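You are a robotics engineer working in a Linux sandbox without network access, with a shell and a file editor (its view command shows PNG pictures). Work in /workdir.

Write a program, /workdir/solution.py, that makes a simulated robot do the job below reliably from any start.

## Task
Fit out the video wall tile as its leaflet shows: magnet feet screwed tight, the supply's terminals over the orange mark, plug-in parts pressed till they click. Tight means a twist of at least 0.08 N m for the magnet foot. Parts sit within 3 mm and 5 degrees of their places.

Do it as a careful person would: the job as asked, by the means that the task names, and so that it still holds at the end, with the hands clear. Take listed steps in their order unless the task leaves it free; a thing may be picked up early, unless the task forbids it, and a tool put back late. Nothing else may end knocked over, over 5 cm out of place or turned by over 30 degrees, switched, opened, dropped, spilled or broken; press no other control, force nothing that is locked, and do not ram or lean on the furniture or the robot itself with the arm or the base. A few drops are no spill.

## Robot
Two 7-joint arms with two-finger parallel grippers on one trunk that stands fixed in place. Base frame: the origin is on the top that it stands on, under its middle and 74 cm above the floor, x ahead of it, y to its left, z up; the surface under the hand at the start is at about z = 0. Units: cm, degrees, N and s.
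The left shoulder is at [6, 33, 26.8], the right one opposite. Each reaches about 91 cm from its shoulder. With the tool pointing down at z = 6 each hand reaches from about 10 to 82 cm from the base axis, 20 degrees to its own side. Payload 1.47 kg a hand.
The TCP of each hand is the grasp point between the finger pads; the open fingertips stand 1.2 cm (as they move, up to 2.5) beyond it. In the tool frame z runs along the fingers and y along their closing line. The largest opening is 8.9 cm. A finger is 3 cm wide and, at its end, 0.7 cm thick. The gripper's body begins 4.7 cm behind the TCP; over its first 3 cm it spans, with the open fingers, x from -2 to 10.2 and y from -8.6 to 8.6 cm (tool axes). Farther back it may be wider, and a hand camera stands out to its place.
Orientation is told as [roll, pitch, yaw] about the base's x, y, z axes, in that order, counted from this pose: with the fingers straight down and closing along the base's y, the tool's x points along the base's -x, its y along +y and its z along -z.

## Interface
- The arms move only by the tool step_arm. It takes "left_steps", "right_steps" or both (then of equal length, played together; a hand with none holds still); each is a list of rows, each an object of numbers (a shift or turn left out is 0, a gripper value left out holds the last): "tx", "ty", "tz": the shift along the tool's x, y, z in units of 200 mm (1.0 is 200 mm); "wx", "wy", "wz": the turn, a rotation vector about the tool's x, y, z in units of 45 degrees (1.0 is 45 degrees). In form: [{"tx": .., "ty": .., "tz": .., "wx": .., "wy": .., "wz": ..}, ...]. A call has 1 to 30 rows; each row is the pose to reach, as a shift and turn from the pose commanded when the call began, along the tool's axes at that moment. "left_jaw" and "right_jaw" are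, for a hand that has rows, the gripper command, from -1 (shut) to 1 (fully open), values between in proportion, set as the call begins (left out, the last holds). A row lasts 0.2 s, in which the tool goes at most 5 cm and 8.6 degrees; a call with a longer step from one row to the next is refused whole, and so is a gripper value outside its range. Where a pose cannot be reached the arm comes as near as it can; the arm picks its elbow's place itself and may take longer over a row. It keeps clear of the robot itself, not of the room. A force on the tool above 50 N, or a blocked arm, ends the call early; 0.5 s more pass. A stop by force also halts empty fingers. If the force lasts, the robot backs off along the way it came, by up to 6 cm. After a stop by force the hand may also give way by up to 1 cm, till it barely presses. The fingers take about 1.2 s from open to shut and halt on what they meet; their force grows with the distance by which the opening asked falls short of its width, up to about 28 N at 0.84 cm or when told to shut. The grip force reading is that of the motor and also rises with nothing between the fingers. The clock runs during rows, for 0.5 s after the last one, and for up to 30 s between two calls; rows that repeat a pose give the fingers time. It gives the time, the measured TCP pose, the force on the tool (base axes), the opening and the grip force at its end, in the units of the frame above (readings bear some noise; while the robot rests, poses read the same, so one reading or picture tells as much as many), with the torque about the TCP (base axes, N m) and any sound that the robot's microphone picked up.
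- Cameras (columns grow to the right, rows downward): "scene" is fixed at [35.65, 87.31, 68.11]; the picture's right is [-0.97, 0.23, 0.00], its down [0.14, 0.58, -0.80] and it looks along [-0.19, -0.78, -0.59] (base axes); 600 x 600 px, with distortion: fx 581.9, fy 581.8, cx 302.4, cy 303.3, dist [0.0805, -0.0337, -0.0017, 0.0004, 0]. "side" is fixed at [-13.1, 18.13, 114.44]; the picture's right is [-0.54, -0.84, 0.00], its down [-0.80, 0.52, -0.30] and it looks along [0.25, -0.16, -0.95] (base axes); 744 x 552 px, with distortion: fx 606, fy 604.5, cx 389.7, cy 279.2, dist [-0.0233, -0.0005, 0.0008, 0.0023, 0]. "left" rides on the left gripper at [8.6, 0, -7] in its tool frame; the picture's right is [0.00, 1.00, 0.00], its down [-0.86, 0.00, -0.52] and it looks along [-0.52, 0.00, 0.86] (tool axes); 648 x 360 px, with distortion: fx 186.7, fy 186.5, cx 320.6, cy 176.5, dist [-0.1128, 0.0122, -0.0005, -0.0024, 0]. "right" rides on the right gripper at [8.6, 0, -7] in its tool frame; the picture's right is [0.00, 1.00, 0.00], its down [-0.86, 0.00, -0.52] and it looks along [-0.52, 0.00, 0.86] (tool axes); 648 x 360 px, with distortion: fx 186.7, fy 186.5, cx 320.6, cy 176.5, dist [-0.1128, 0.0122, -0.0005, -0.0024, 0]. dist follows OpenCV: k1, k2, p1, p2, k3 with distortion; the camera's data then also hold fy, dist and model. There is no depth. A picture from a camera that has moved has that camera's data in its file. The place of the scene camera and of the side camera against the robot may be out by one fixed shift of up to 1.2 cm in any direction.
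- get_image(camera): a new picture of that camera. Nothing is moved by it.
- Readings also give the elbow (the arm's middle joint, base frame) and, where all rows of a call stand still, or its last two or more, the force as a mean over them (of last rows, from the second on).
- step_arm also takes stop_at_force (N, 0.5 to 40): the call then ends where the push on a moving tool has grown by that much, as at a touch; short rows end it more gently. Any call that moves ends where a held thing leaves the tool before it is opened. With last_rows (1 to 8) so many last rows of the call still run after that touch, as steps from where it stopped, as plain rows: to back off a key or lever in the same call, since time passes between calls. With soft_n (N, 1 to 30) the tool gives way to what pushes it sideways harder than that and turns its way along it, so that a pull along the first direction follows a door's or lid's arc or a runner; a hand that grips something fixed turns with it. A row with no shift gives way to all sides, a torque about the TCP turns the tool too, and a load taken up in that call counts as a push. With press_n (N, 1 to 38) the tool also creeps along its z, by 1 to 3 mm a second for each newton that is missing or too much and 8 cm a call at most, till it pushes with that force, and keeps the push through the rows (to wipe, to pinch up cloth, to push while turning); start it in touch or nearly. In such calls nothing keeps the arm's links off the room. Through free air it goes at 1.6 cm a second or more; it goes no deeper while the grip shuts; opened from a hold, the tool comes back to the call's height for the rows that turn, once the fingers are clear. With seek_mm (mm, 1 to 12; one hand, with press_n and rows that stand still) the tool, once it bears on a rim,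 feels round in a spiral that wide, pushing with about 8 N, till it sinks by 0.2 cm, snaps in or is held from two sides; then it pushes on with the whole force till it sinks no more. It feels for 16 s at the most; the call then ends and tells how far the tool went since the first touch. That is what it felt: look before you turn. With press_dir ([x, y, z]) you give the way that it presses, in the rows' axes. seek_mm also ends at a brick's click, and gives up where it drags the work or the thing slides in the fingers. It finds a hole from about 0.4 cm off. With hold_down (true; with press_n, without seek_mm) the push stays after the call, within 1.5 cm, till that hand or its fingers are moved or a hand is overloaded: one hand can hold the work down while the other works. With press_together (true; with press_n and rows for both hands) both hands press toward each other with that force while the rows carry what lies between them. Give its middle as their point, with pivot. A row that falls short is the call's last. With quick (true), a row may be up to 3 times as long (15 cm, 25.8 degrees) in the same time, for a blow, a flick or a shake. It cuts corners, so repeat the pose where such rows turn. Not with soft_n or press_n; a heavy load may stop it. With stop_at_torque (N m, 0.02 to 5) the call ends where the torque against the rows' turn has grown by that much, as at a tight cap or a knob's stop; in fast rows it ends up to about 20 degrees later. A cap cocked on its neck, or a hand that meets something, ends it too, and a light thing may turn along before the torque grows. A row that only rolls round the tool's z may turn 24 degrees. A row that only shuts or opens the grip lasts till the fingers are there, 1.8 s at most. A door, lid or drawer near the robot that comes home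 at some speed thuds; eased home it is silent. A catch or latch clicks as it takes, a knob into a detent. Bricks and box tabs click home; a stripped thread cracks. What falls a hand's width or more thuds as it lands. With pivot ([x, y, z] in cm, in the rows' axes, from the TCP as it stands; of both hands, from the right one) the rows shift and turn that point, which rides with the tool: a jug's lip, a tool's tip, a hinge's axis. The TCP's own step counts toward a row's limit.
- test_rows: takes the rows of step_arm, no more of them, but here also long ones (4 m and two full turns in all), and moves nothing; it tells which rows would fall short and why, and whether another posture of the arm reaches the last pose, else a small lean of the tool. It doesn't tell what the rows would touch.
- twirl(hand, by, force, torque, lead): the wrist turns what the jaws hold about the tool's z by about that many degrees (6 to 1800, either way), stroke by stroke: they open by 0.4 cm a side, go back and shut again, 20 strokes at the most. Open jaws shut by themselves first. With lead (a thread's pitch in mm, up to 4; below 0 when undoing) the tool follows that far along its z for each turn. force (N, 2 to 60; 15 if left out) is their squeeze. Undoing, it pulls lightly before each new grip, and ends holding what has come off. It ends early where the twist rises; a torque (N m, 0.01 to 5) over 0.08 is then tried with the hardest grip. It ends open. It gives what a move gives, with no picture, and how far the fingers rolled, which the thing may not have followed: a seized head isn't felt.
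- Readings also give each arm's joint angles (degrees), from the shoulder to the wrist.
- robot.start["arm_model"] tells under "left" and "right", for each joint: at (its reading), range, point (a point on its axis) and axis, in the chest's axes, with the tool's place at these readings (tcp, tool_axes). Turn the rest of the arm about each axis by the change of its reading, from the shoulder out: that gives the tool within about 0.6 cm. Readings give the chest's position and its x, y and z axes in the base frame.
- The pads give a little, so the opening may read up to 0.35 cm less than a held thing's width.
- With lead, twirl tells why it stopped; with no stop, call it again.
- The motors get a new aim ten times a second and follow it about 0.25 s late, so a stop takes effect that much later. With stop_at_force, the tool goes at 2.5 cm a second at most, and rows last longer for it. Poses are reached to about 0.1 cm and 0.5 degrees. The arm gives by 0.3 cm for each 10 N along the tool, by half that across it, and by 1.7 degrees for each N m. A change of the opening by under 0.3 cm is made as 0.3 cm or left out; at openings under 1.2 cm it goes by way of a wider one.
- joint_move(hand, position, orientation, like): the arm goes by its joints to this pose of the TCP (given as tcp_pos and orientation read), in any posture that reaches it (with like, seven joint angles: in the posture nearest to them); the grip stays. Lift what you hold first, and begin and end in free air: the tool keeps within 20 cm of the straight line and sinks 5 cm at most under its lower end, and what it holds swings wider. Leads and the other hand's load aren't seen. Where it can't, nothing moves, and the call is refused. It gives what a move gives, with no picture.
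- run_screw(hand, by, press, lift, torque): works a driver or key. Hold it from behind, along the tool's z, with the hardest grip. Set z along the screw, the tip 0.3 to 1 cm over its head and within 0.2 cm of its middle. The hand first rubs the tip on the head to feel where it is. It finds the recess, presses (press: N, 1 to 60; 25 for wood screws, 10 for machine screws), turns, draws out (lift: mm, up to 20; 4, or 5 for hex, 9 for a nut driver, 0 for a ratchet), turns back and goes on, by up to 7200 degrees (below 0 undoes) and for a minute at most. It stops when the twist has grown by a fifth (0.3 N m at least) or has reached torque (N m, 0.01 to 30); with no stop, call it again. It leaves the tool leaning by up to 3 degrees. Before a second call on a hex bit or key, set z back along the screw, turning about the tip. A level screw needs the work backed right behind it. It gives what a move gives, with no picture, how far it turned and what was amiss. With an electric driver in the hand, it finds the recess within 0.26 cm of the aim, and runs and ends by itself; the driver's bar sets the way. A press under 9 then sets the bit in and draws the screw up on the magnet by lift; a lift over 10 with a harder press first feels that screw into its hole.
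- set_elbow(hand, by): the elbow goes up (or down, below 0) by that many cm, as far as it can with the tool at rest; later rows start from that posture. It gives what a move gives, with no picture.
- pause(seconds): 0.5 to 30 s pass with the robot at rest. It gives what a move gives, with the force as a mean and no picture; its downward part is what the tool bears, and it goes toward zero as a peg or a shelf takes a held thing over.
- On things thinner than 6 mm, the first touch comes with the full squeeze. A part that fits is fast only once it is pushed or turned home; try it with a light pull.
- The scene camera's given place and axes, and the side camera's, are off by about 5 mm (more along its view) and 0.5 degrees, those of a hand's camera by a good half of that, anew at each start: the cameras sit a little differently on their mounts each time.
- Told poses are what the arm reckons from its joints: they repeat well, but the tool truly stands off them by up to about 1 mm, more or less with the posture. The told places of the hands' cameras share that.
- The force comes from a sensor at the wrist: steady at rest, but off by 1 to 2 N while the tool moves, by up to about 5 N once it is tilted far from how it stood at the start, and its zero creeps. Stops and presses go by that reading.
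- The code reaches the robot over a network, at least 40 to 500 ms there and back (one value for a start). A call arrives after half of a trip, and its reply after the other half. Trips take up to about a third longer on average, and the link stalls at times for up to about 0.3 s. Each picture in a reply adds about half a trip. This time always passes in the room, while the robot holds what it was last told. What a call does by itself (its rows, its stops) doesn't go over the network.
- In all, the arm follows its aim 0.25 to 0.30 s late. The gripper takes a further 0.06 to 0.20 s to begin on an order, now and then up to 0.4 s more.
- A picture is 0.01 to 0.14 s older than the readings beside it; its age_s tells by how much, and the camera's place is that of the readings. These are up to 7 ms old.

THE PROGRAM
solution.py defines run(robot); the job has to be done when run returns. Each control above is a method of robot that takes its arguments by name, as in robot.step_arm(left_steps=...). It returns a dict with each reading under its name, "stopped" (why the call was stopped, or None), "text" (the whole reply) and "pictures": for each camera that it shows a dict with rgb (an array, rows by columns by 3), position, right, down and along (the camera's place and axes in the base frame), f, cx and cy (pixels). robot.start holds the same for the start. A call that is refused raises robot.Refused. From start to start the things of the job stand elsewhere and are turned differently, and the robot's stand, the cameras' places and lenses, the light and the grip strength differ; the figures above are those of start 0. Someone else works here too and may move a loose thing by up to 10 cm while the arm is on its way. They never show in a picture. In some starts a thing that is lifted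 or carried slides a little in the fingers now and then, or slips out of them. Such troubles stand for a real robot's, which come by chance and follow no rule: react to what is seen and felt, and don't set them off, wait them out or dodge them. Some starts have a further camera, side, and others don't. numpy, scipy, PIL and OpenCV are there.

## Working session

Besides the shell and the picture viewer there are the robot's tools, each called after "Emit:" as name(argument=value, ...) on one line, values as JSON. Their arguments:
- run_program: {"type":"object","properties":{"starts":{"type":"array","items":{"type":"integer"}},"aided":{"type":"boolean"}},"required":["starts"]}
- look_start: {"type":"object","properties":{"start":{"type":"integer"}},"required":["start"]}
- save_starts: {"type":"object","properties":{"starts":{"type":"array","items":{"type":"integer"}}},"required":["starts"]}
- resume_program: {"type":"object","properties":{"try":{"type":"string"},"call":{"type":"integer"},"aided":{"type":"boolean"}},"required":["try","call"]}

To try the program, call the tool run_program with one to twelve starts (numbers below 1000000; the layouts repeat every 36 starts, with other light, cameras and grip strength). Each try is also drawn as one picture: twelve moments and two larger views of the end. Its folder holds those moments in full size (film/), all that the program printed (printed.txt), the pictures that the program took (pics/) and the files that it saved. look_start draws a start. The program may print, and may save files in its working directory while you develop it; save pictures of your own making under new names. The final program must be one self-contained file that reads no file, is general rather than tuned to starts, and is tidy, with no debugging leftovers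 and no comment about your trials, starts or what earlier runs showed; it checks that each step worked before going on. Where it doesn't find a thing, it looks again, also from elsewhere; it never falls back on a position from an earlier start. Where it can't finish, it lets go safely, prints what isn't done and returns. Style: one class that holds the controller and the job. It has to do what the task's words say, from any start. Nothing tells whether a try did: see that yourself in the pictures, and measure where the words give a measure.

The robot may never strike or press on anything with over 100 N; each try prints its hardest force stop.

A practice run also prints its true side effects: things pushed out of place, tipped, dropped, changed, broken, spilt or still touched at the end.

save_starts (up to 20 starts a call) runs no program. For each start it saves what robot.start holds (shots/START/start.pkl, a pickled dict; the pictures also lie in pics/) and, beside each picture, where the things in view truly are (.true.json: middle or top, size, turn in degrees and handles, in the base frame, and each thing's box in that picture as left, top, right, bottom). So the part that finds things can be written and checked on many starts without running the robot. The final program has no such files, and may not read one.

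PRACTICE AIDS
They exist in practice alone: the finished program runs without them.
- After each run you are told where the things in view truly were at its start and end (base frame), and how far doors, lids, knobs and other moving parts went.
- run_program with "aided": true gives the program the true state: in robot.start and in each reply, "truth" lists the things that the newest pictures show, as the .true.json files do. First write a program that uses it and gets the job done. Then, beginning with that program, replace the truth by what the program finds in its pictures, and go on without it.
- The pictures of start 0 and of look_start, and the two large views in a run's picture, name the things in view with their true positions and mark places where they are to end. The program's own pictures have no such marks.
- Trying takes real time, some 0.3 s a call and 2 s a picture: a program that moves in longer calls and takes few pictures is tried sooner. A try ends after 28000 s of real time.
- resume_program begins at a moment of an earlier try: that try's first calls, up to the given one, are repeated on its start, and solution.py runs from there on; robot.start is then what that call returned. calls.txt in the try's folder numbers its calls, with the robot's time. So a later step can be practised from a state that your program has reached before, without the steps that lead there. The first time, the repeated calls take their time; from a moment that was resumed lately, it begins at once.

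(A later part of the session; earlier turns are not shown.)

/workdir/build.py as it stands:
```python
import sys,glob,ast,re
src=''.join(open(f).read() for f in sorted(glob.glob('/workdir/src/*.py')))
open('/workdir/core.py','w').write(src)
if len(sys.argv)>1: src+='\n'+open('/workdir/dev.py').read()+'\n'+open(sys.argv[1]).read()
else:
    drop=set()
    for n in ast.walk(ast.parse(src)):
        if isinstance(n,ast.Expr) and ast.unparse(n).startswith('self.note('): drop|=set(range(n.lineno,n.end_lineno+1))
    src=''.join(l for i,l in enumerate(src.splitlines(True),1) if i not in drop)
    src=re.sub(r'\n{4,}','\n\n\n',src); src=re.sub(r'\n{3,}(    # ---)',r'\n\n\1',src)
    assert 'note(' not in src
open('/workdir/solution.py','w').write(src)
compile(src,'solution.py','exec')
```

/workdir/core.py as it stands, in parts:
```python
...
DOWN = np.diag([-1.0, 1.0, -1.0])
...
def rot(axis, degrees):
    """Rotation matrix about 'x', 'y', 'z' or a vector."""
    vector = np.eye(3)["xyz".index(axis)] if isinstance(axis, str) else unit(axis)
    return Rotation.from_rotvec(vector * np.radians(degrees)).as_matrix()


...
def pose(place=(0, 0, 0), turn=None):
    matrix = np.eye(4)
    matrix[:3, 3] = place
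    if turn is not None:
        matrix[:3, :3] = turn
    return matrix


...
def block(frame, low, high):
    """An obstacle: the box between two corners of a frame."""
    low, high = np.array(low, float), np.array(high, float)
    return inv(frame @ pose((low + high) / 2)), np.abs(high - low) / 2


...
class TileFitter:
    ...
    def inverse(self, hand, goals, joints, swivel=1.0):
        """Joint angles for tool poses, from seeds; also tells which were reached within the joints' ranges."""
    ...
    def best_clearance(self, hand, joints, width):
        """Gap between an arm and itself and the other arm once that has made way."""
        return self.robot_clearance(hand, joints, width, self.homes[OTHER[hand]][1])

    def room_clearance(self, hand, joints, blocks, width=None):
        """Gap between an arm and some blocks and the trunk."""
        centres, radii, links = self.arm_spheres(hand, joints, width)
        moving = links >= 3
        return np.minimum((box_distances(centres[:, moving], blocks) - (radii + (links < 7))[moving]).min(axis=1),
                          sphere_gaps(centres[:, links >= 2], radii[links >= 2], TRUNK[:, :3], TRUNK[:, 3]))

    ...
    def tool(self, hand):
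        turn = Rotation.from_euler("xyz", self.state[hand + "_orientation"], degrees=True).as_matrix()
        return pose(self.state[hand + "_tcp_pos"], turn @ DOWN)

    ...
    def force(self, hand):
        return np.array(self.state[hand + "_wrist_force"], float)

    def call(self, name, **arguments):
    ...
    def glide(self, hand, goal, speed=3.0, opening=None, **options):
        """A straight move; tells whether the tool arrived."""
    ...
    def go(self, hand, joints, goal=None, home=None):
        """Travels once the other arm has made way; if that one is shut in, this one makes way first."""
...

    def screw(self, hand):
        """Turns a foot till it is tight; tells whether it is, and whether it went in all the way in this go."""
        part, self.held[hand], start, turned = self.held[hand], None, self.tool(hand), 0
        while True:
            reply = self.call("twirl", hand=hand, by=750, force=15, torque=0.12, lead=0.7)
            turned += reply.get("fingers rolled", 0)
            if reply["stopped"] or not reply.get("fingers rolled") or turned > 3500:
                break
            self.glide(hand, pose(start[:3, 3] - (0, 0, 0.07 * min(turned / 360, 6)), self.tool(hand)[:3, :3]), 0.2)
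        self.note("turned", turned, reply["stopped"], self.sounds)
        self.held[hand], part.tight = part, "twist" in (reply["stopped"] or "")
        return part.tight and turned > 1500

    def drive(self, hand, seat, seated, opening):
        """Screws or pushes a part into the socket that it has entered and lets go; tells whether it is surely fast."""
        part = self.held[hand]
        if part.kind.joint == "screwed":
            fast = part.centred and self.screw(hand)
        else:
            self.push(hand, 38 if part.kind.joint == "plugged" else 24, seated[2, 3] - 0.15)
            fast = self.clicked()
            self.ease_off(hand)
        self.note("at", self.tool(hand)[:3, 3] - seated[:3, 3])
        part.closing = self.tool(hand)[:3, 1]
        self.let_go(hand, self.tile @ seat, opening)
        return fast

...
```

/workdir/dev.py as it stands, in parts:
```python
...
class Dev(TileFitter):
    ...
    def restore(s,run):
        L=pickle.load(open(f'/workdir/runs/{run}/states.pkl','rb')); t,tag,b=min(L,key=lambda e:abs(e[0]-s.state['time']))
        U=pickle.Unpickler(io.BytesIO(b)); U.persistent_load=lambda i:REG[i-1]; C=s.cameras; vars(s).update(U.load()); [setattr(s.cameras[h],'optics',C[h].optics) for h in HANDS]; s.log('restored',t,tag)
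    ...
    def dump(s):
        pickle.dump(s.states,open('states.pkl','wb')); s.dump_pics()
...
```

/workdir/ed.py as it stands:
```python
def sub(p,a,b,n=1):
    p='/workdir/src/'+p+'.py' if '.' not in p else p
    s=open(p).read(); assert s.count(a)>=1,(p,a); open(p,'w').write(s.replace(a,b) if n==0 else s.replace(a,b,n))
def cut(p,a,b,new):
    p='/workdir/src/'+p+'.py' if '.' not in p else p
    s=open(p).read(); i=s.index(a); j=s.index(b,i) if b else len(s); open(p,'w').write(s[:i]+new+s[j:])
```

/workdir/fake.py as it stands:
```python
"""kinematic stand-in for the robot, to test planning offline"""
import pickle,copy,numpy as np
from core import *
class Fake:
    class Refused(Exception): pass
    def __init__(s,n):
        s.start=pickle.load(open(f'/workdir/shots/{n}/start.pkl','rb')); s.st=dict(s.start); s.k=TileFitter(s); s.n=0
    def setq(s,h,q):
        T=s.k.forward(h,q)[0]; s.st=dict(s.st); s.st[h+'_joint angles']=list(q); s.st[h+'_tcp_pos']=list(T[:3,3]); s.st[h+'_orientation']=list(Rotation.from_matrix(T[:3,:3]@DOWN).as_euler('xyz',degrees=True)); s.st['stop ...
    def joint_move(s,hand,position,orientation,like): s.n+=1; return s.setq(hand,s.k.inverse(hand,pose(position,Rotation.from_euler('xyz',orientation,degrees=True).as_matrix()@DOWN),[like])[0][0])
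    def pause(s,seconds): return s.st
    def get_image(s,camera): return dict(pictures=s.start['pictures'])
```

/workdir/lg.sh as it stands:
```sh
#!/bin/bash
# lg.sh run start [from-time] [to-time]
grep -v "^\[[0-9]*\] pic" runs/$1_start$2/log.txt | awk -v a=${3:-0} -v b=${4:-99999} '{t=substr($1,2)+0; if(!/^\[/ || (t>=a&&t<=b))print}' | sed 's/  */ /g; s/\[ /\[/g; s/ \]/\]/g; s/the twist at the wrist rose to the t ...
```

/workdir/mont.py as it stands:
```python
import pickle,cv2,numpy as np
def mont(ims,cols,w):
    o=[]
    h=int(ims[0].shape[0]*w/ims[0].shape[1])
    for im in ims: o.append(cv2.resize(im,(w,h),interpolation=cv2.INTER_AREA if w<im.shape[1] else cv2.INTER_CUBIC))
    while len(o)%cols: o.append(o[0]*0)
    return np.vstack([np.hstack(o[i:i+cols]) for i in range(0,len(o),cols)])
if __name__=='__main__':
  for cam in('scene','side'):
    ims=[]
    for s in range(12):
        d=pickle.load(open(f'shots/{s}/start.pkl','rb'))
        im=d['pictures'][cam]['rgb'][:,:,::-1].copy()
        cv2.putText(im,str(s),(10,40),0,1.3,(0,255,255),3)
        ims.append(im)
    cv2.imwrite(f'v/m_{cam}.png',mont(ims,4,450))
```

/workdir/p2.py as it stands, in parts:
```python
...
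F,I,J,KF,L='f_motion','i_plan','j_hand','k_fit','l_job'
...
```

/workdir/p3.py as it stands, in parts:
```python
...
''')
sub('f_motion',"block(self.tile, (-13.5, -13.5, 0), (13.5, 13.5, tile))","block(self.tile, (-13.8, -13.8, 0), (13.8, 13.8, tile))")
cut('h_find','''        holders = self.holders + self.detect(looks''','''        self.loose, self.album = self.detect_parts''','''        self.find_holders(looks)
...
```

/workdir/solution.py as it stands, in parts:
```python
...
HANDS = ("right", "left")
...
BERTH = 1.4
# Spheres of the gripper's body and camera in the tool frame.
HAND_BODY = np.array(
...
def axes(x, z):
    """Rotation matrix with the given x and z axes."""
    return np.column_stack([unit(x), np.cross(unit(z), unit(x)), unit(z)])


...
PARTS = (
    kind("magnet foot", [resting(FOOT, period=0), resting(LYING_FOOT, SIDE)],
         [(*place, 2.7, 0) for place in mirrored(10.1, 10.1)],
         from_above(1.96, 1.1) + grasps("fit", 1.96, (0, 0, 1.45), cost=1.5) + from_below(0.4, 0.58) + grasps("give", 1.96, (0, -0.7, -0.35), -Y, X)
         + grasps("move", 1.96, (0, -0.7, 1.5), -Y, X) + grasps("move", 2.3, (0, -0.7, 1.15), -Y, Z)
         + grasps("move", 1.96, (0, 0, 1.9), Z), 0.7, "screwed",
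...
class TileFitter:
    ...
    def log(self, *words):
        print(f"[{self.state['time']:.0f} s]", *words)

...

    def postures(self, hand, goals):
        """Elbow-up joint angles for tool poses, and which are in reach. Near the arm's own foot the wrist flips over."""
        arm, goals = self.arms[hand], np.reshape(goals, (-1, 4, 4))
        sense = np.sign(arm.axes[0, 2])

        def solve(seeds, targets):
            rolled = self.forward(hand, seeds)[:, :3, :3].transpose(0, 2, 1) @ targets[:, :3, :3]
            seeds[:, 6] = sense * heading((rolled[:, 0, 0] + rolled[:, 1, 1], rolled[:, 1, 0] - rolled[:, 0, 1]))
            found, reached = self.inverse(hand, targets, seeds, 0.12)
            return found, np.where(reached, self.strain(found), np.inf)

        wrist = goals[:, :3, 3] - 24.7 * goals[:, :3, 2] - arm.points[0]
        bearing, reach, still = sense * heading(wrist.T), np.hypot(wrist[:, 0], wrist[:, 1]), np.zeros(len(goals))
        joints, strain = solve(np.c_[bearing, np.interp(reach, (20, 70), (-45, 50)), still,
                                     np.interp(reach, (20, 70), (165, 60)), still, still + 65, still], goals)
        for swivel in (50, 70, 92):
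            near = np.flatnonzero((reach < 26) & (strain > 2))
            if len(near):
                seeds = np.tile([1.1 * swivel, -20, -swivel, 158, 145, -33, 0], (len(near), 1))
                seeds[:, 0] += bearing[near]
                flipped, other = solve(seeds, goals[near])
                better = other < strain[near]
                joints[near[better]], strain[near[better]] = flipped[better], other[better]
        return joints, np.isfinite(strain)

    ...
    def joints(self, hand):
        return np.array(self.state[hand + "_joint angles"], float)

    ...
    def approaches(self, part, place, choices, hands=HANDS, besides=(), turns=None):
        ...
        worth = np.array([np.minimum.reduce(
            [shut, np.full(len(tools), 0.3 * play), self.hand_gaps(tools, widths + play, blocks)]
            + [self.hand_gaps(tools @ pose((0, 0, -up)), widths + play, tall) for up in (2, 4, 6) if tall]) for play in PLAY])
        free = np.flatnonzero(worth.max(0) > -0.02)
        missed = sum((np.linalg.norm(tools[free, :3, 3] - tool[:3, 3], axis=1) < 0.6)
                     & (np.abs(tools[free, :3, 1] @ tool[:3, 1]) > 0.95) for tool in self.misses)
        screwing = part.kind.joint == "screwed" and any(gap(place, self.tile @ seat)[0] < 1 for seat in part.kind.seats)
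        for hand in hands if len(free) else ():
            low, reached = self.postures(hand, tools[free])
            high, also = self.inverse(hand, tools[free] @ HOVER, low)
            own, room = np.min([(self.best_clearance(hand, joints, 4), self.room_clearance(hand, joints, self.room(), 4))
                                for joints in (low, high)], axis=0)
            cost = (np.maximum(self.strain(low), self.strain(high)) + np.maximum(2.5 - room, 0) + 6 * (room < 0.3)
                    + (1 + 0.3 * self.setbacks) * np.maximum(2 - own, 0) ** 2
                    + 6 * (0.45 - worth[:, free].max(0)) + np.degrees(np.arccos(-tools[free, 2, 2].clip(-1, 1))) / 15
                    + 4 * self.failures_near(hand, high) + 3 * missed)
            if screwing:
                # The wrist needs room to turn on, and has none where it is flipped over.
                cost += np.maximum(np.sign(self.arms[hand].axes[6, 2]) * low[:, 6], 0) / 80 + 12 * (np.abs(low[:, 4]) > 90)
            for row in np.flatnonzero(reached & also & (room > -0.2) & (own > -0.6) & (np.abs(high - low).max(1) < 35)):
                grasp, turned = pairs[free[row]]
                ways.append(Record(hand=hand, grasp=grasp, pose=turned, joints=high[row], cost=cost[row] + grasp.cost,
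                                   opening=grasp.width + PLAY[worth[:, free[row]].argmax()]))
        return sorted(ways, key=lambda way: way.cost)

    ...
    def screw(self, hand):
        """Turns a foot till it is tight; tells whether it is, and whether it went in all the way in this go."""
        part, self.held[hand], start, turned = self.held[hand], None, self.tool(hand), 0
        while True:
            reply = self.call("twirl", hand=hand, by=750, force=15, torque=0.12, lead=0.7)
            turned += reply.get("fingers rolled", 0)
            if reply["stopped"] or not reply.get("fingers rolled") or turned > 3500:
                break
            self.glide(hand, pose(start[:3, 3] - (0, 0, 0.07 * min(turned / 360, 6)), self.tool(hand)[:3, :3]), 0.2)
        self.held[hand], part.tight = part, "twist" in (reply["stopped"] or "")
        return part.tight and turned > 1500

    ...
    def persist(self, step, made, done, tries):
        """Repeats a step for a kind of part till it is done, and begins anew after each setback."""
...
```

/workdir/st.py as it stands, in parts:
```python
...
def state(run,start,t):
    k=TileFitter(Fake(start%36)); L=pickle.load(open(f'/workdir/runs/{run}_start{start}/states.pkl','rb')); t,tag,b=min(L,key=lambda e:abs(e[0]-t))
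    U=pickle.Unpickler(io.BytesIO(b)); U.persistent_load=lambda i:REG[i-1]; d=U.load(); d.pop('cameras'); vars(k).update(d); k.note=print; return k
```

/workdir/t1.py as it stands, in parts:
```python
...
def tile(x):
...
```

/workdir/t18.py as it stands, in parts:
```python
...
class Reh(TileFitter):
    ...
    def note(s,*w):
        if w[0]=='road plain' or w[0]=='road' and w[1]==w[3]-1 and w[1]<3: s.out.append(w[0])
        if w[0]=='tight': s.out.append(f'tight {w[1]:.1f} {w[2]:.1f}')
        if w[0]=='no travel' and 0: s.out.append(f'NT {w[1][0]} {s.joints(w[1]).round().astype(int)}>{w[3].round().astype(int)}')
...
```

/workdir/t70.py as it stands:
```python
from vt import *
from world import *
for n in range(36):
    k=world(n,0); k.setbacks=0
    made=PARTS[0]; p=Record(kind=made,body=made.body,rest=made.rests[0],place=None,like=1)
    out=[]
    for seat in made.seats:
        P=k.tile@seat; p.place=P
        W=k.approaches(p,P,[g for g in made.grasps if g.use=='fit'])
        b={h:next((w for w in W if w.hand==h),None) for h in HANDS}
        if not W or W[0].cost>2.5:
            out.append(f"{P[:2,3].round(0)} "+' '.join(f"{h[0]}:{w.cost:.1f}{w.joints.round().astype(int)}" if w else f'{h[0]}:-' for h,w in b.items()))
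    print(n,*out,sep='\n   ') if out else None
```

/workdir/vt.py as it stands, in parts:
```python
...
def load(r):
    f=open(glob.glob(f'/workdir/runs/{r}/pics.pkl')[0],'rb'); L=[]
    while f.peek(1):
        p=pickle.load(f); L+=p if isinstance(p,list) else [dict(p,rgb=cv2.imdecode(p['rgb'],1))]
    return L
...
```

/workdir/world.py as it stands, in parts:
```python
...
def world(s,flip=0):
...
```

```bash
cd /workdir; cat > t71.py <<'E'
from vt import *
from world import *
for n,xy in ((23,(26.3,-39)),(9,(21.3,-44))):
    k=world(n,0); h='right'
    rng=np.random.default_rng(0); L=k.arms[h].limits
    seeds=rng.uniform(L[:,0]+5,L[:,1]-5,(3000,7))
    T=pose((*xy,6.3),rot('z',90)@DOWN)
    q,ok=k.inverse(h,T,seeds)
    q=q[ok]
    own=k.best_clearance(h,q,3); room=k.room_clearance(h,q,k.room()+[block(np.eye(4),(-200,-200,-50),(200,200,0))],3)
    g=(own>-1.5)&(room>0)
    q,own,room=q[g],own[g],room[g]
    seen=[]
    print(n,len(q))
    for i in np.lexsort((q[:,2],q[:,1]>0,np.abs(q[:,4])>90)):
        if all(np.abs(q[i]-s)[:6].max()>18 for s in seen) and abs(q[i,0])<120:
            seen.append(q[i]); print('  ',q[i].round().astype(int),own[i].round(1),room[i].round(1))
E
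export OMP_NUM_THREADS=1 OPENBLAS_NUM_THREADS=1; python3 t71.py | head -120
```

```text
23 869
   [  47 -112  -80  171  -83  113  128] 6.4 3.0
   [ 43 -94 -77 172 -78  95 125] 6.3 3.8
   [ 37 -74 -71 173 -70  77 120] 6.0 3.8
   [ 26 -55 -60 175 -57  58 111] 5.5 3.8
   [-46 -44  44 177  42  46  46] 1.5 3.8
   [-62 -58  62 175  60  61  34] -0.6 3.8
   [ 120   56 -119  175   58   59   35] 3.1 3.8
   [ 110   74 -109  173   70   77   27] 3.0 0.6
   [ 100  114 -100  171   84  115   19] 3.4 0.0
   [ 90 -88 -79 163 101 -91 -17] 7.1 3.7
   [ 87 -68 -78 161 108 -73 -22] 7.1 3.8
   [ 83 -49 -77 159 118 -57 -32] 7.1 3.8
   [ 74 -21 -76 154 145 -37 -62] 7.1 3.8
   [ 64  -9 -74 151 164 -32 -86] 7.1 3.8
   [ -87   -5   67  151 -171  -32 -118] 3.3 3.8
   [-109  -26   76  155 -138  -40 -159] 2.0 3.8
   [  92    5 -113  151 -171  -32 -118] 7.1 3.8
   [  71   27 -104  155 -137  -40 -160] 7.1 3.8
   [-90  88 101 163 101 -91 -17] -0.0 3.7
   [-94  65 102 161 109 -71 -24] 1.4 3.8
   [-98  47 103 159 119 -55 -34] 2.4 3.8
   [-107   19  103  153  148  -36  -66] 2.0 3.8
   [-118    8  107  151  166  -32  -89] 2.1 3.8
9 605
   [  20 -112  -80  176  -81  113  106] 5.3 3.0
   [  94   92 -106  177   74   92    7] 0.9 3.8
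   [  89  111 -101  176   81  112    3] 1.0 3.4
   [ 69 -88 -78 167 102 -91 -33] 5.6 3.7
   [ 65 -69 -75 166 109 -73 -39] 5.9 3.8
   [ 60 -50 -72 164 119 -56 -49] 5.9 3.8
   [ 51 -31 -69 160 134 -42 -67] 5.9 3.8
   [ 39 -17 -63 157 152 -34 -89] 5.9 3.8
   [  21  -10  -50  156  166  -32 -107] 5.9 3.8
   [ -79   -8   39  155 -171  -31 -138] 5.7 3.8
   [ -97  -11   54  156 -163  -32 -148] 3.2 3.8
   [  99    8 -139  155 -170  -31 -139] 5.9 3.8
   [  80   12 -124  156 -161  -32 -151] 5.9 3.8
   [  52   43 -109  163 -124  -50  163] 5.9 3.8
   [  45   64 -105  166 -111  -69  150] 5.9 3.8
   [  40   83 -103  167 -104  -86  143] 5.9 3.8
   [-113   76  104  167  107  -79  -37] -1.1 3.8
   [-118   58  106  165  114  -63  -44] 0.7 3.8
```

```bash
cd /workdir; cat ed.py; ./lg.sh 053 137 700 890 | cut -c1-200; python3 - <<'E'
import pickle
for t,tag,b in pickle.load(open('runs/053_start137/states.pkl','rb')): print(round(t),tag,end='; ')
E
grep -n -E " (7[0-9][0-9]|8[0-9][0-9])\.[0-9] s" runs/053_start137/calls.txt | head -70 | tr '\n' ';'
```

```text
def sub(p,a,b,n=1):
    p='/workdir/src/'+p+'.py' if '.' not in p else p
    s=open(p).read(); assert s.count(a)>=1,(p,a); open(p,'w').write(s.replace(a,b) if n==0 else s.replace(a,b,n))
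def cut(p,a,b,new):
    p='/workdir/src/'+p+'.py' if '.' not in p else p
    s=open(p).read(); i=s.index(a); j=s.index(b,i) if b else len(s); open(p,'w').write(s[:i]+new+s[j:])
[739] turned 2137.0 tight 
[739] at [-0.05 0.01 -0.1]
[742] foot fitted
[742] -- foot
[751] measured 1 [31.47 -32.28 0.94] [1.72 1.72 1.51] 90.0
[769] take left move 1.96 3.46 [0.09 1.12] 0.74 0.28
[802] -- foot
[810] measured 1 [14.23 -11.75 0.98] [1.49 1.31 1.22] 90.0
[817] take left give 1.96 3.46 [0.08 0.59] 0.78 0.02
[846] TRUE left [-0.05 -0.04 -0.] tilt 45 45.2
[849] TRUE left [-0.04 -0.01 0.01] tilt 45 45.2
[849] meet [0.13 1.01] [-0.11 0.04 -0.05] 3.26 [45.03 -14.85 10.02]
[883] TRUE right [0.01 0.08 0.01] tilt 1 0.22
[883] in hand [0.01 -0.02] 0.69 0.54 0.51
[889] rim -0.03
49 advance; 132 install; 315 advance; 347 install; 530 advance; 560 install; 742 advance; 802 advance; 858 install; 1089 advance; 1284 advance; 1470 advance; 1653 advance; 1736 advance; 1769 install; 1804 advance; 1827 install; 1911 advance; 1942 install; 1993 advance; 2020 install; 2070 advance; 2096 install; 2133 advance; 2159 install; 2192 advance; 2235 advance; 2259 install; 2299 advance; 2366 install; 2430 advance; 2479 advance; 2545 install; 2613 advance; 2674 install; 2717 advance; 2782 install; 189:189 739.1 s twirl;190:190 740.2 s step_arm;191:191 741.7 s step_arm;192:192 743.9 s joint_move;193:193 745.6 s step_arm;194:194 746.8 s pause;195:195 746.9 s get_image;196:196 750.1 s joint_move;197:197 751.2 s pause;198:198 751.4 s get_image;199:199 755.6 s step_arm;200:200 759.1 s joint_move;201:201 762.5 s joint_move;202:202 765.7 s joint_move;203:203 767.8 s joint_move;204:204 767.9 s test_rows;205:205 769.0 s pause;206:206 769.1 s get_image;207:207 771.0 s step_arm;208:208 774.2 s step_arm;209:209 776.1 s step_arm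;210:210 777.2 s step_arm;211:211 779.3 s step_arm;212:212 780.8 s step_arm;213:213 782.1 s joint_move;214:214 783.2 s joint_move;215:215 784.2 s joint_move;216:216 785.2 s joint_move;217:217 786.2 s joint_move;218:218 787.3 s joint_move;219:219 788.6 s joint_move;220:220 789.8 s joint_move;221:221 790.9 s joint_move;222:222 792.0 s joint_move;223:223 793.1 s joint_move;224:224 794.0 s joint_move;225:225 794.1 s test_rows;226:226 795.0 s step_arm;227:227 799.2 s step_arm;228:228 800.5 s step_arm;229:229 801.9 s step_arm;230:230 803.3 s joint_move;231:231 805.0 s step_arm;232:232 806.1 s pause;233:233 806.2 s get_image;234:234 809.3 s joint_move;235:235 810.4 s pause;236:236 810.5 s get_image;237:237 813.7 s step_arm;238:238 815.5 s joint_move;239:239 815.6 s test_rows;240:240 816.7 s pause;241:241 816.9 s get_image;242:242 817.8 s step_arm;243:243 821.3 s step_arm;244:244 822.8 s step_arm;245:245 823.9 s step_arm;246:246 826.0 s step_arm;247:247 827.5 s step_arm;248:248 829.2 s step_arm;249:249 832.0 s joint_move;250:250 833.1 s joint_move;251:251 834.2 s joint_move;252:252 835.3 s joint_move;253:253 836.4 s joint_move;254:254 837.4 s joint_move;255:255 838.5 s joint_move;256:256 839.5 s joint_move;257:257 842.6 s joint_move;258:258 845.0 s joint_move;
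```

```bash
cd /workdir; cp -r src src_bak8; python3 - <<'E'
from ed import *
sub('f_motion','def postures(self, hand, goals):','def postures(self, hand, goals, flips=FLIPS):')
sub('f_motion','''        for swivel in (50, 70, 92):
''','''        for flip in flips:
''')
sub('f_motion','seeds = np.tile([1.1 * swivel, -20, -swivel, 158, 145, -33, 0], (len(near), 1))','seeds = np.tile(flip, (len(near), 1))')
sub('a_head','''# Spheres of the gripper's body''','''# Postures for work near an arm's own foot, with the wrist flipped over. With the elbow low, it has room to twirl.
FLIPS = [(1.1 * swivel, -20, -swivel, 158, 145, -33, 0) for swivel in (50, 70, 92)]
LOW_FLIPS = [(100.0, -58, -77, 160, 112, -66, 0)]
# Spheres of the gripper's body''')
sub('i_plan','low, reached = self.postures(hand, tools[free])','low, reached = self.postures(hand, tools[free], LOW_FLIPS if screwing else FLIPS)')
sub('i_plan','''                # The wrist needs room to turn on, and has none where it is flipped over.
                cost += np.maximum(np.sign(self.arms[hand].axes[6, 2]) * low[:, 6], 0) / 80 + 12 * (np.abs(low[:, 4]) > 90)''','''                # The wrist needs room to turn on, and has less where it is flipped over.
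                cost += np.maximum(np.sign(self.arms[hand].axes[6, 2]) * low[:, 6], 0) / 80 + 4 * (np.abs(low[:, 4]) > 90)''')
E
export OMP_NUM_THREADS=1 OPENBLAS_NUM_THREADS=1; python3 t70.py
cat > job2.py <<'E'
CASES=[('053_start137',802,0)]
def run(robot):
    s=Dev(robot); name,t,i=min(CASES,key=lambda c:abs(c[1]-s.state['time'])); s.restore(name); made=PARTS[i]; n=len(s.fitted)
    s.failed={h:[] for h in HANDS}; s.misses=[]; s.slipped_at=None
    try:
        s.persist(s.advance,made,lambda _:len(s.fitted)>n,4)
    except Exception:
        import traceback; s.log(traceback.format_exc()); print('EXC')
    s.dump()
E
python3 - <<'E'
from ed import *
sub('k_fit','''            turned += reply.get("fingers rolled", 0)
''','''            turned += reply.get("fingers rolled", 0)
            self.note("twirl", reply.get("fingers rolled"), self.joints(hand).round()) if abs(self.joints(hand)[4]) > 90 else None
''')
E
cp solution.py solution_safe1.py; python3 build.py job2.py
```

```text
6
   [ 26. -39.] r:5.7[  80  -60  -66  155  124  -72 -123] l:-
9
   [ 21. -44.] r:6.1[ 62 -67 -62 161 124 -77 -46] l:-
13
   [ 26. -39.] r:5.7[ 80 -60 -65 155 124 -72 -33] l:-
23
   [ 26. -39.] r:5.7[  80  -60  -65  155  124  -72 -123] l:-
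29
   [ 26. -39.] r:5.7[  81  -60  -65  155  124  -72 -123] l:-
```

Emit:
resume_program(try="053_start137", call=229, aided=true)

```text
start 137: the program ran to its end; ended at 1339 s after 181 calls; force stops 0; side effects: none; picture: runs/058_start137/film.png
truly, at the start (base frame, cm): power supply middle [7.5, -62.8, 1.5], turned 17.0 degrees; hub cover middle [53.9, -80.7, 1.5], turned -161.0 degrees; magnet foot middle [18.1, -43.3, 1.2], turned 179.0 degrees; magnet foot middle [35.7, -12.5, 1.2], turned -101.0 degrees; magnet foot middle [31.4, -32.2, 1.0], turned -171.0 degrees; locating pin middle [16.2, -49.2, 0.7], turned -99.0 degrees; locating pin middle [30.7, -7.0, 0.7], turned 76.0 degrees; side lock middle [47.1, -7.3, 0.8], turned -118.0 degrees; side lock middle [39.7, -26.6, 1.6], turned -81.0 degrees; power inlet middle [41.5, -93.4, 1.4], turned -27.0 degrees; power outlet middle [23.0, -68.6, 1.4], turned 17.0 degrees; carrying handle middle [56.9, -16.2, 0.7], turned -123.0 degrees; hub board middle [30.0, -85.3, 0.9], turned -154.0 degrees; receiving card middle [35.4, -71.4, 0.8], turned -69.0 degrees; knurled knob middle [43.0, 3.0, 0.9], turned -90.0 degrees; lock holder middle [41.8, -23.1, 0.7], turned -81.0 degrees
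truly, at the end (base frame, cm): power supply middle [7.5, -62.8, 1.5], turned 17.0 degrees; hub cover middle [53.9, -80.7, 1.5], turned -161.0 degrees; magnet foot middle [46.6, -59.1, 3.9], turned 81.0 degrees; magnet foot middle [26.4, -59.1, 3.9], turned -100.0 degrees; magnet foot middle [26.3, -38.9, 3.9], turned -92.0 degrees; magnet foot middle [46.5, -38.9, 3.9], turned 0.0 degrees; locating pin middle [16.2, -49.2, 0.7], turned -99.0 degrees; locating pin middle [30.7, -7.0, 0.7], turned 76.0 degrees; side lock middle [47.1, -7.3, 0.8], turned -118.0 degrees; side lock middle [39.7, -26.6, 1.6], turned -81.0 degrees; power inlet middle [41.5, -93.4, 1.4], turned -27.0 degrees; power outlet middle [23.0, -68.6, 1.4], turned 17.0 degrees; carrying handle middle [56.9, -16.2, 0.7], turned -123.0 degrees; hub board middle [30.0, -85.3, 0.9], turned -154.0 degrees; receiving card middle [35.4, -71.4, 0.8], turned -69.0 degrees; video wall tile middle [36.5, -49.0, 2.2], turned -90.0 degrees
```

```bash
cd /workdir; ./lg.sh 058 137 0 2000 | cut -c1-260
```

```text
[807] restored 801.9 advance
[807] -- foot
[816] measured 1 [14.29 -11.75 0.98] [1.45 1.24 1.23] 90.0
[822] take left give 1.96 3.46 [0.08 1.3] 0.77 0.67 0.02
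[836] road 6 False 3
[856] TRUE left [-0.01 -0.03 -0.01] tilt 45 45.1
[858] TRUE left [-0.01 -0.03 -0.01] tilt 45 45.1
[858] meet [0.12 2.09] [-0.06 -0.02 -0.1] 2.5 [37.04 -6.85 10.03]
[875] road 15 False 4
[899] TRUE right [-0.09 0.07 0.06] tilt 2 0.32
[899] in hand [0.02 -0.01] 3.03 0.47 0.48
[904] rim 0.01
[909] probe [0. 0.] [-0.02 -0.08] 0.23 0.23
[972] twirl 691.0 [25. -3. -40. 151. 176. -32. 174.]
[973] > step_arm r tcp [26.29 -39.09 6.6] F [-0.2 -0.1 -0.1] mean None M [0.01 -0.02 0.02] w 2.94 | {'right hand out of reach, approached as far as the arm can': 'row 2 (
[1000] twirl 2.0 [26. -4. -42. 151. 176. -32. 175.]
[1000] turned 693.0 the arm has no room for the strokes 
[1000] at [-0.16 -0.1 0.21]
[1003] > step_arm r tcp [26.15 -39.28 11.37] F [-0.2 -0.6 0.1] mean None M [0.1 -0.03 0.01] w 3.49 | {'right hand out of reach, approached as far as the arm can': 'row 5 
[1014] top right 0.4
[1084] twirl 612.0 [26. -3. -41. 150. 176. -32. 175.]
[1084] turned 612.0 the arm has no room for the strokes 
[1084] at [0.15 0.05 0.21]
[1098] top right 0.29
[1147] twirl 252.0 [44. -4. -60. 150. 176. -32. 174.]
[1147] turned 252.0 the arm has no room for the strokes 
[1147] at [0.26 0. 0.24]
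[1150] > step_arm r tcp [26.48 -39.4 8.8] F [0. -0.2 0.3] mean None M [0.03 0. 0.03] w 3.49 | {'right hand out of reach, approached as far as the arm can': 'row 2 (row 2:
[1160] top right 0.22
[1178] foot: it is caught
[1178] -- foot
[1196] measured 0 [26.35 -38.94 4.05] [1.37 1.28 1.07] 0.0
[1216] top right 0.23
[1271] twirl 339.0 [28. -3. -43. 151. 176. -31. 174.]
[1271] turned 339.0 the arm has no room for the strokes 
[1271] at [-0.03 0.07 0.12]
[1286] top right 0.18
[1324] twirl 252.0 [69. -12. -77. 151. 159. -34. 8.]
[1324] turned 252.0 tight 
[1324] at [0.19 0.11 0.17]
[1337] top right 0.1
[1339] foot fitted
```

```bash
cd /workdir; python3 - <<'E'
from ed import *
cut('k_fit','    def screw(self','    def drive(','''    def screw(self, hand):
        """Turns a foot till it is tight; tells whether it is, and whether it went in all the way in this go."""
        part, self.held[hand], start, turned = self.held[hand], None, self.tool(hand), 0
        flipped, elbow = abs(self.joints(hand)[4]) > 90, self.state[hand + "_elbow"][2]
        while True:
            reply = self.call("twirl", hand=hand, by=330 if flipped else 750, force=15, torque=0.12, lead=0.7)
            rolled, reason = reply.get("fingers rolled", 0), reply["stopped"] or ""
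            turned += rolled
            self.note("twirl", rolled, reason, self.joints(hand).round(), self.state[hand + "_elbow"][2], self.tool(hand)[:3, 3] - start[:3, 3]) if flipped else None
            if reason and "no room" not in reason or rolled < 30 or turned > 3500:
                break
            if flipped:
                # The strokes raise the elbow till the wrist has no room left.
                self.call("set_elbow", hand=hand, by=elbow - self.state[hand + "_elbow"][2])
                self.note("elbow", self.joints(hand).round(), self.state[hand + "_elbow"][2], self.tool(hand)[:3, 3] - start[:3, 3], self.state["stopped"], self.force(hand))
            self.glide(hand, pose(start[:3, 3] - (0, 0, 0.07 * min(turned / 360, 6)), self.tool(hand)[:3, :3]), 0.2)
        self.note("turned", turned, reply["stopped"], self.sounds)
        self.held[hand], part.tight = part, "twist" in reason
        return part.tight and turned > 1500

''')
E
python3 build.py job2.py
```

```text
(no output)
```

Emit:
resume_program(try="053_start137", call=229, aided=true)

```text
start 137: the program ran to its end; ended at 1129 s after 102 calls; force stops 0; side effects: none; picture: runs/059_start137/film.png
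truly, at the start (base frame, cm): power supply middle [7.5, -62.8, 1.5], turned 17.0 degrees; hub cover middle [53.9, -80.7, 1.5], turned -161.0 degrees; magnet foot middle [18.1, -43.3, 1.2], turned 179.0 degrees; magnet foot middle [35.7, -12.5, 1.2], turned -101.0 degrees; magnet foot middle [31.4, -32.2, 1.0], turned -171.0 degrees; locating pin middle [16.2, -49.2, 0.7], turned -99.0 degrees; locating pin middle [30.7, -7.0, 0.7], turned 76.0 degrees; side lock middle [47.1, -7.3, 0.8], turned -118.0 degrees; side lock middle [39.7, -26.6, 1.6], turned -81.0 degrees; power inlet middle [41.5, -93.4, 1.4], turned -27.0 degrees; power outlet middle [23.0, -68.6, 1.4], turned 17.0 degrees; carrying handle middle [56.9, -16.2, 0.7], turned -123.0 degrees; hub board middle [30.0, -85.3, 0.9], turned -154.0 degrees; receiving card middle [35.4, -71.4, 0.8], turned -69.0 degrees; knurled knob middle [43.0, 3.0, 0.9], turned -90.0 degrees; lock holder middle [41.8, -23.1, 0.7], turned -81.0 degrees
truly, at the end (base frame, cm): power supply middle [7.5, -62.8, 1.5], turned 17.0 degrees; hub cover middle [53.9, -80.7, 1.5], turned -161.0 degrees; magnet foot middle [46.6, -59.1, 3.9], turned 81.0 degrees; magnet foot middle [26.4, -59.1, 3.9], turned -101.0 degrees; magnet foot middle [26.4, -38.9, 3.9], turned -42.0 degrees; magnet foot middle [46.6, -38.9, 3.9], turned 0.0 degrees; locating pin middle [16.2, -49.2, 0.7], turned -99.0 degrees; locating pin middle [30.7, -7.0, 0.7], turned 76.0 degrees; side lock middle [47.1, -7.3, 0.8], turned -118.0 degrees; side lock middle [39.7, -26.6, 1.6], turned -81.0 degrees; power inlet middle [41.5, -93.4, 1.4], turned -27.0 degrees; power outlet middle [23.0, -68.6, 1.4], turned 17.0 degrees; carrying handle middle [56.9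, -16.2, 0.7], turned -123.0 degrees; hub board middle [30.0, -85.3, 0.9], turned -154.0 degrees; receiving card middle [35.4, -71.4, 0.8], turned -69.0 degrees; video wall tile middle [36.5, -49.0, 2.2], turned -90.0 degrees
```

```bash
cd /workdir; ./lg.sh 059 137 890 2000 | cut -c1-260
```

```text
[904] TRUE right [-0.16 0.02 -0.] tilt 2 0.1
[904] in hand [-0.01 -0.02] 2.78 0.48 0.55
[909] rim 0.01
[914] probe [0. 0.] [-0.04 -0.03] 0.16 0.16
[932] twirl 330.0 [51. -6. -64. 150. 170. -34. -34.] 56.19 [0.09 0.04 0.2]
[934] elbow [84. -56. -76. 159. 116. -63. 30.] 44.3 [0.05 0.07 0.2] None [-0.3 -0.3 0.1]
[955] twirl 330.0 [50. -6. -62. 150. 170. -33. 116.] 56.21 [0.1 0.11 -0.06]
[957] > set_elbow r by=-11.509999999999998 tcp [26.53 -38.78 6.88] F [-0.1 -0.3 -0.1] mean None M [0.07 -0.02 0.01] w 2.94 | {'right hand out of reach, approached as far 
[957] elbow [82. -46. -76. 158. 121. -55. 175.] 47.98 [0.08 0.16 -0.07] None [-0.1 -0.3 -0.1]
[985] twirl 330.0 [64. -12. -72. 151. 160. -34. 99.] 55.81 [0.02 0.08 -0.21]
[987] elbow [83. -52. -76. 159. 117. -59. 150.] 45.68 [0.05 0.11 -0.18] None [-0.6 -0.2 0.2]
[1016] twirl 330.0 [70. -20. -74. 153. 148. -37. 84.] 54.81 [0.11 0. -0.15]
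[1017] elbow [82. -54. -76. 159. 116. -60. 121.] 44.9 [0.02 0.05 -0.23] None [0. -0.1 -0.1]
[1047] twirl 330.0 [75. -30. -75. 155. 135. -42. 69.] 52.73 [0.08 0.15 -0.28]
[1048] elbow [82. -53. -76. 159. 117. -59. 89.] 45.42 [0.03 0.16 -0.28] None [0.1 -0.8 0.1]
[1077] twirl 330.0 [78. -41. -76. 157. 126. -49. 48.] 49.9 [0.02 0.01 -0.32]
[1078] elbow [81. -52. -77. 158. 118. -58. 57.] 45.69 [0.01 -0.02 -0.33] None [-0.4 -0.6 0.3]
[1099] twirl 330.0 [54. -5. -70. 150. 175. -32. 141.] 56.08 [-0.01 0.01 -0.46]
[1100] > set_elbow r by=-11.379999999999995 tcp [26.46 -38.9 6.49] F [-0.4 -0.5 0.2] mean None M [0.07 -0.05 0.01] w 2.94 | {'right hand out of reach, approached as far a
[1100] elbow [69. -16. -77. 152. 155. -34. 165.] 55.3 [0.01 0.04 -0.46] None [-0.4 -0.5 0.2]
[1126] twirl 137.0 tight [71. -24. -76. 154. 144. -37. 102.] 54.21 [0.02 0. -0.49]
[1126] turned 2447.0 tight 
[1126] at [0.02 0. 0.05]
[1129] foot fitted
```

```bash
cd /workdir; cat job.py; python3 build.py job.py
```

```text
def run(robot):
    s=Dev(robot)
    try: s.run()
    except Exception:
        import traceback; s.log(traceback.format_exc()); print('EXC')
    finally:
        s.dump(); print('fitted',len(s.fitted),'t',s.state['time'])
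```

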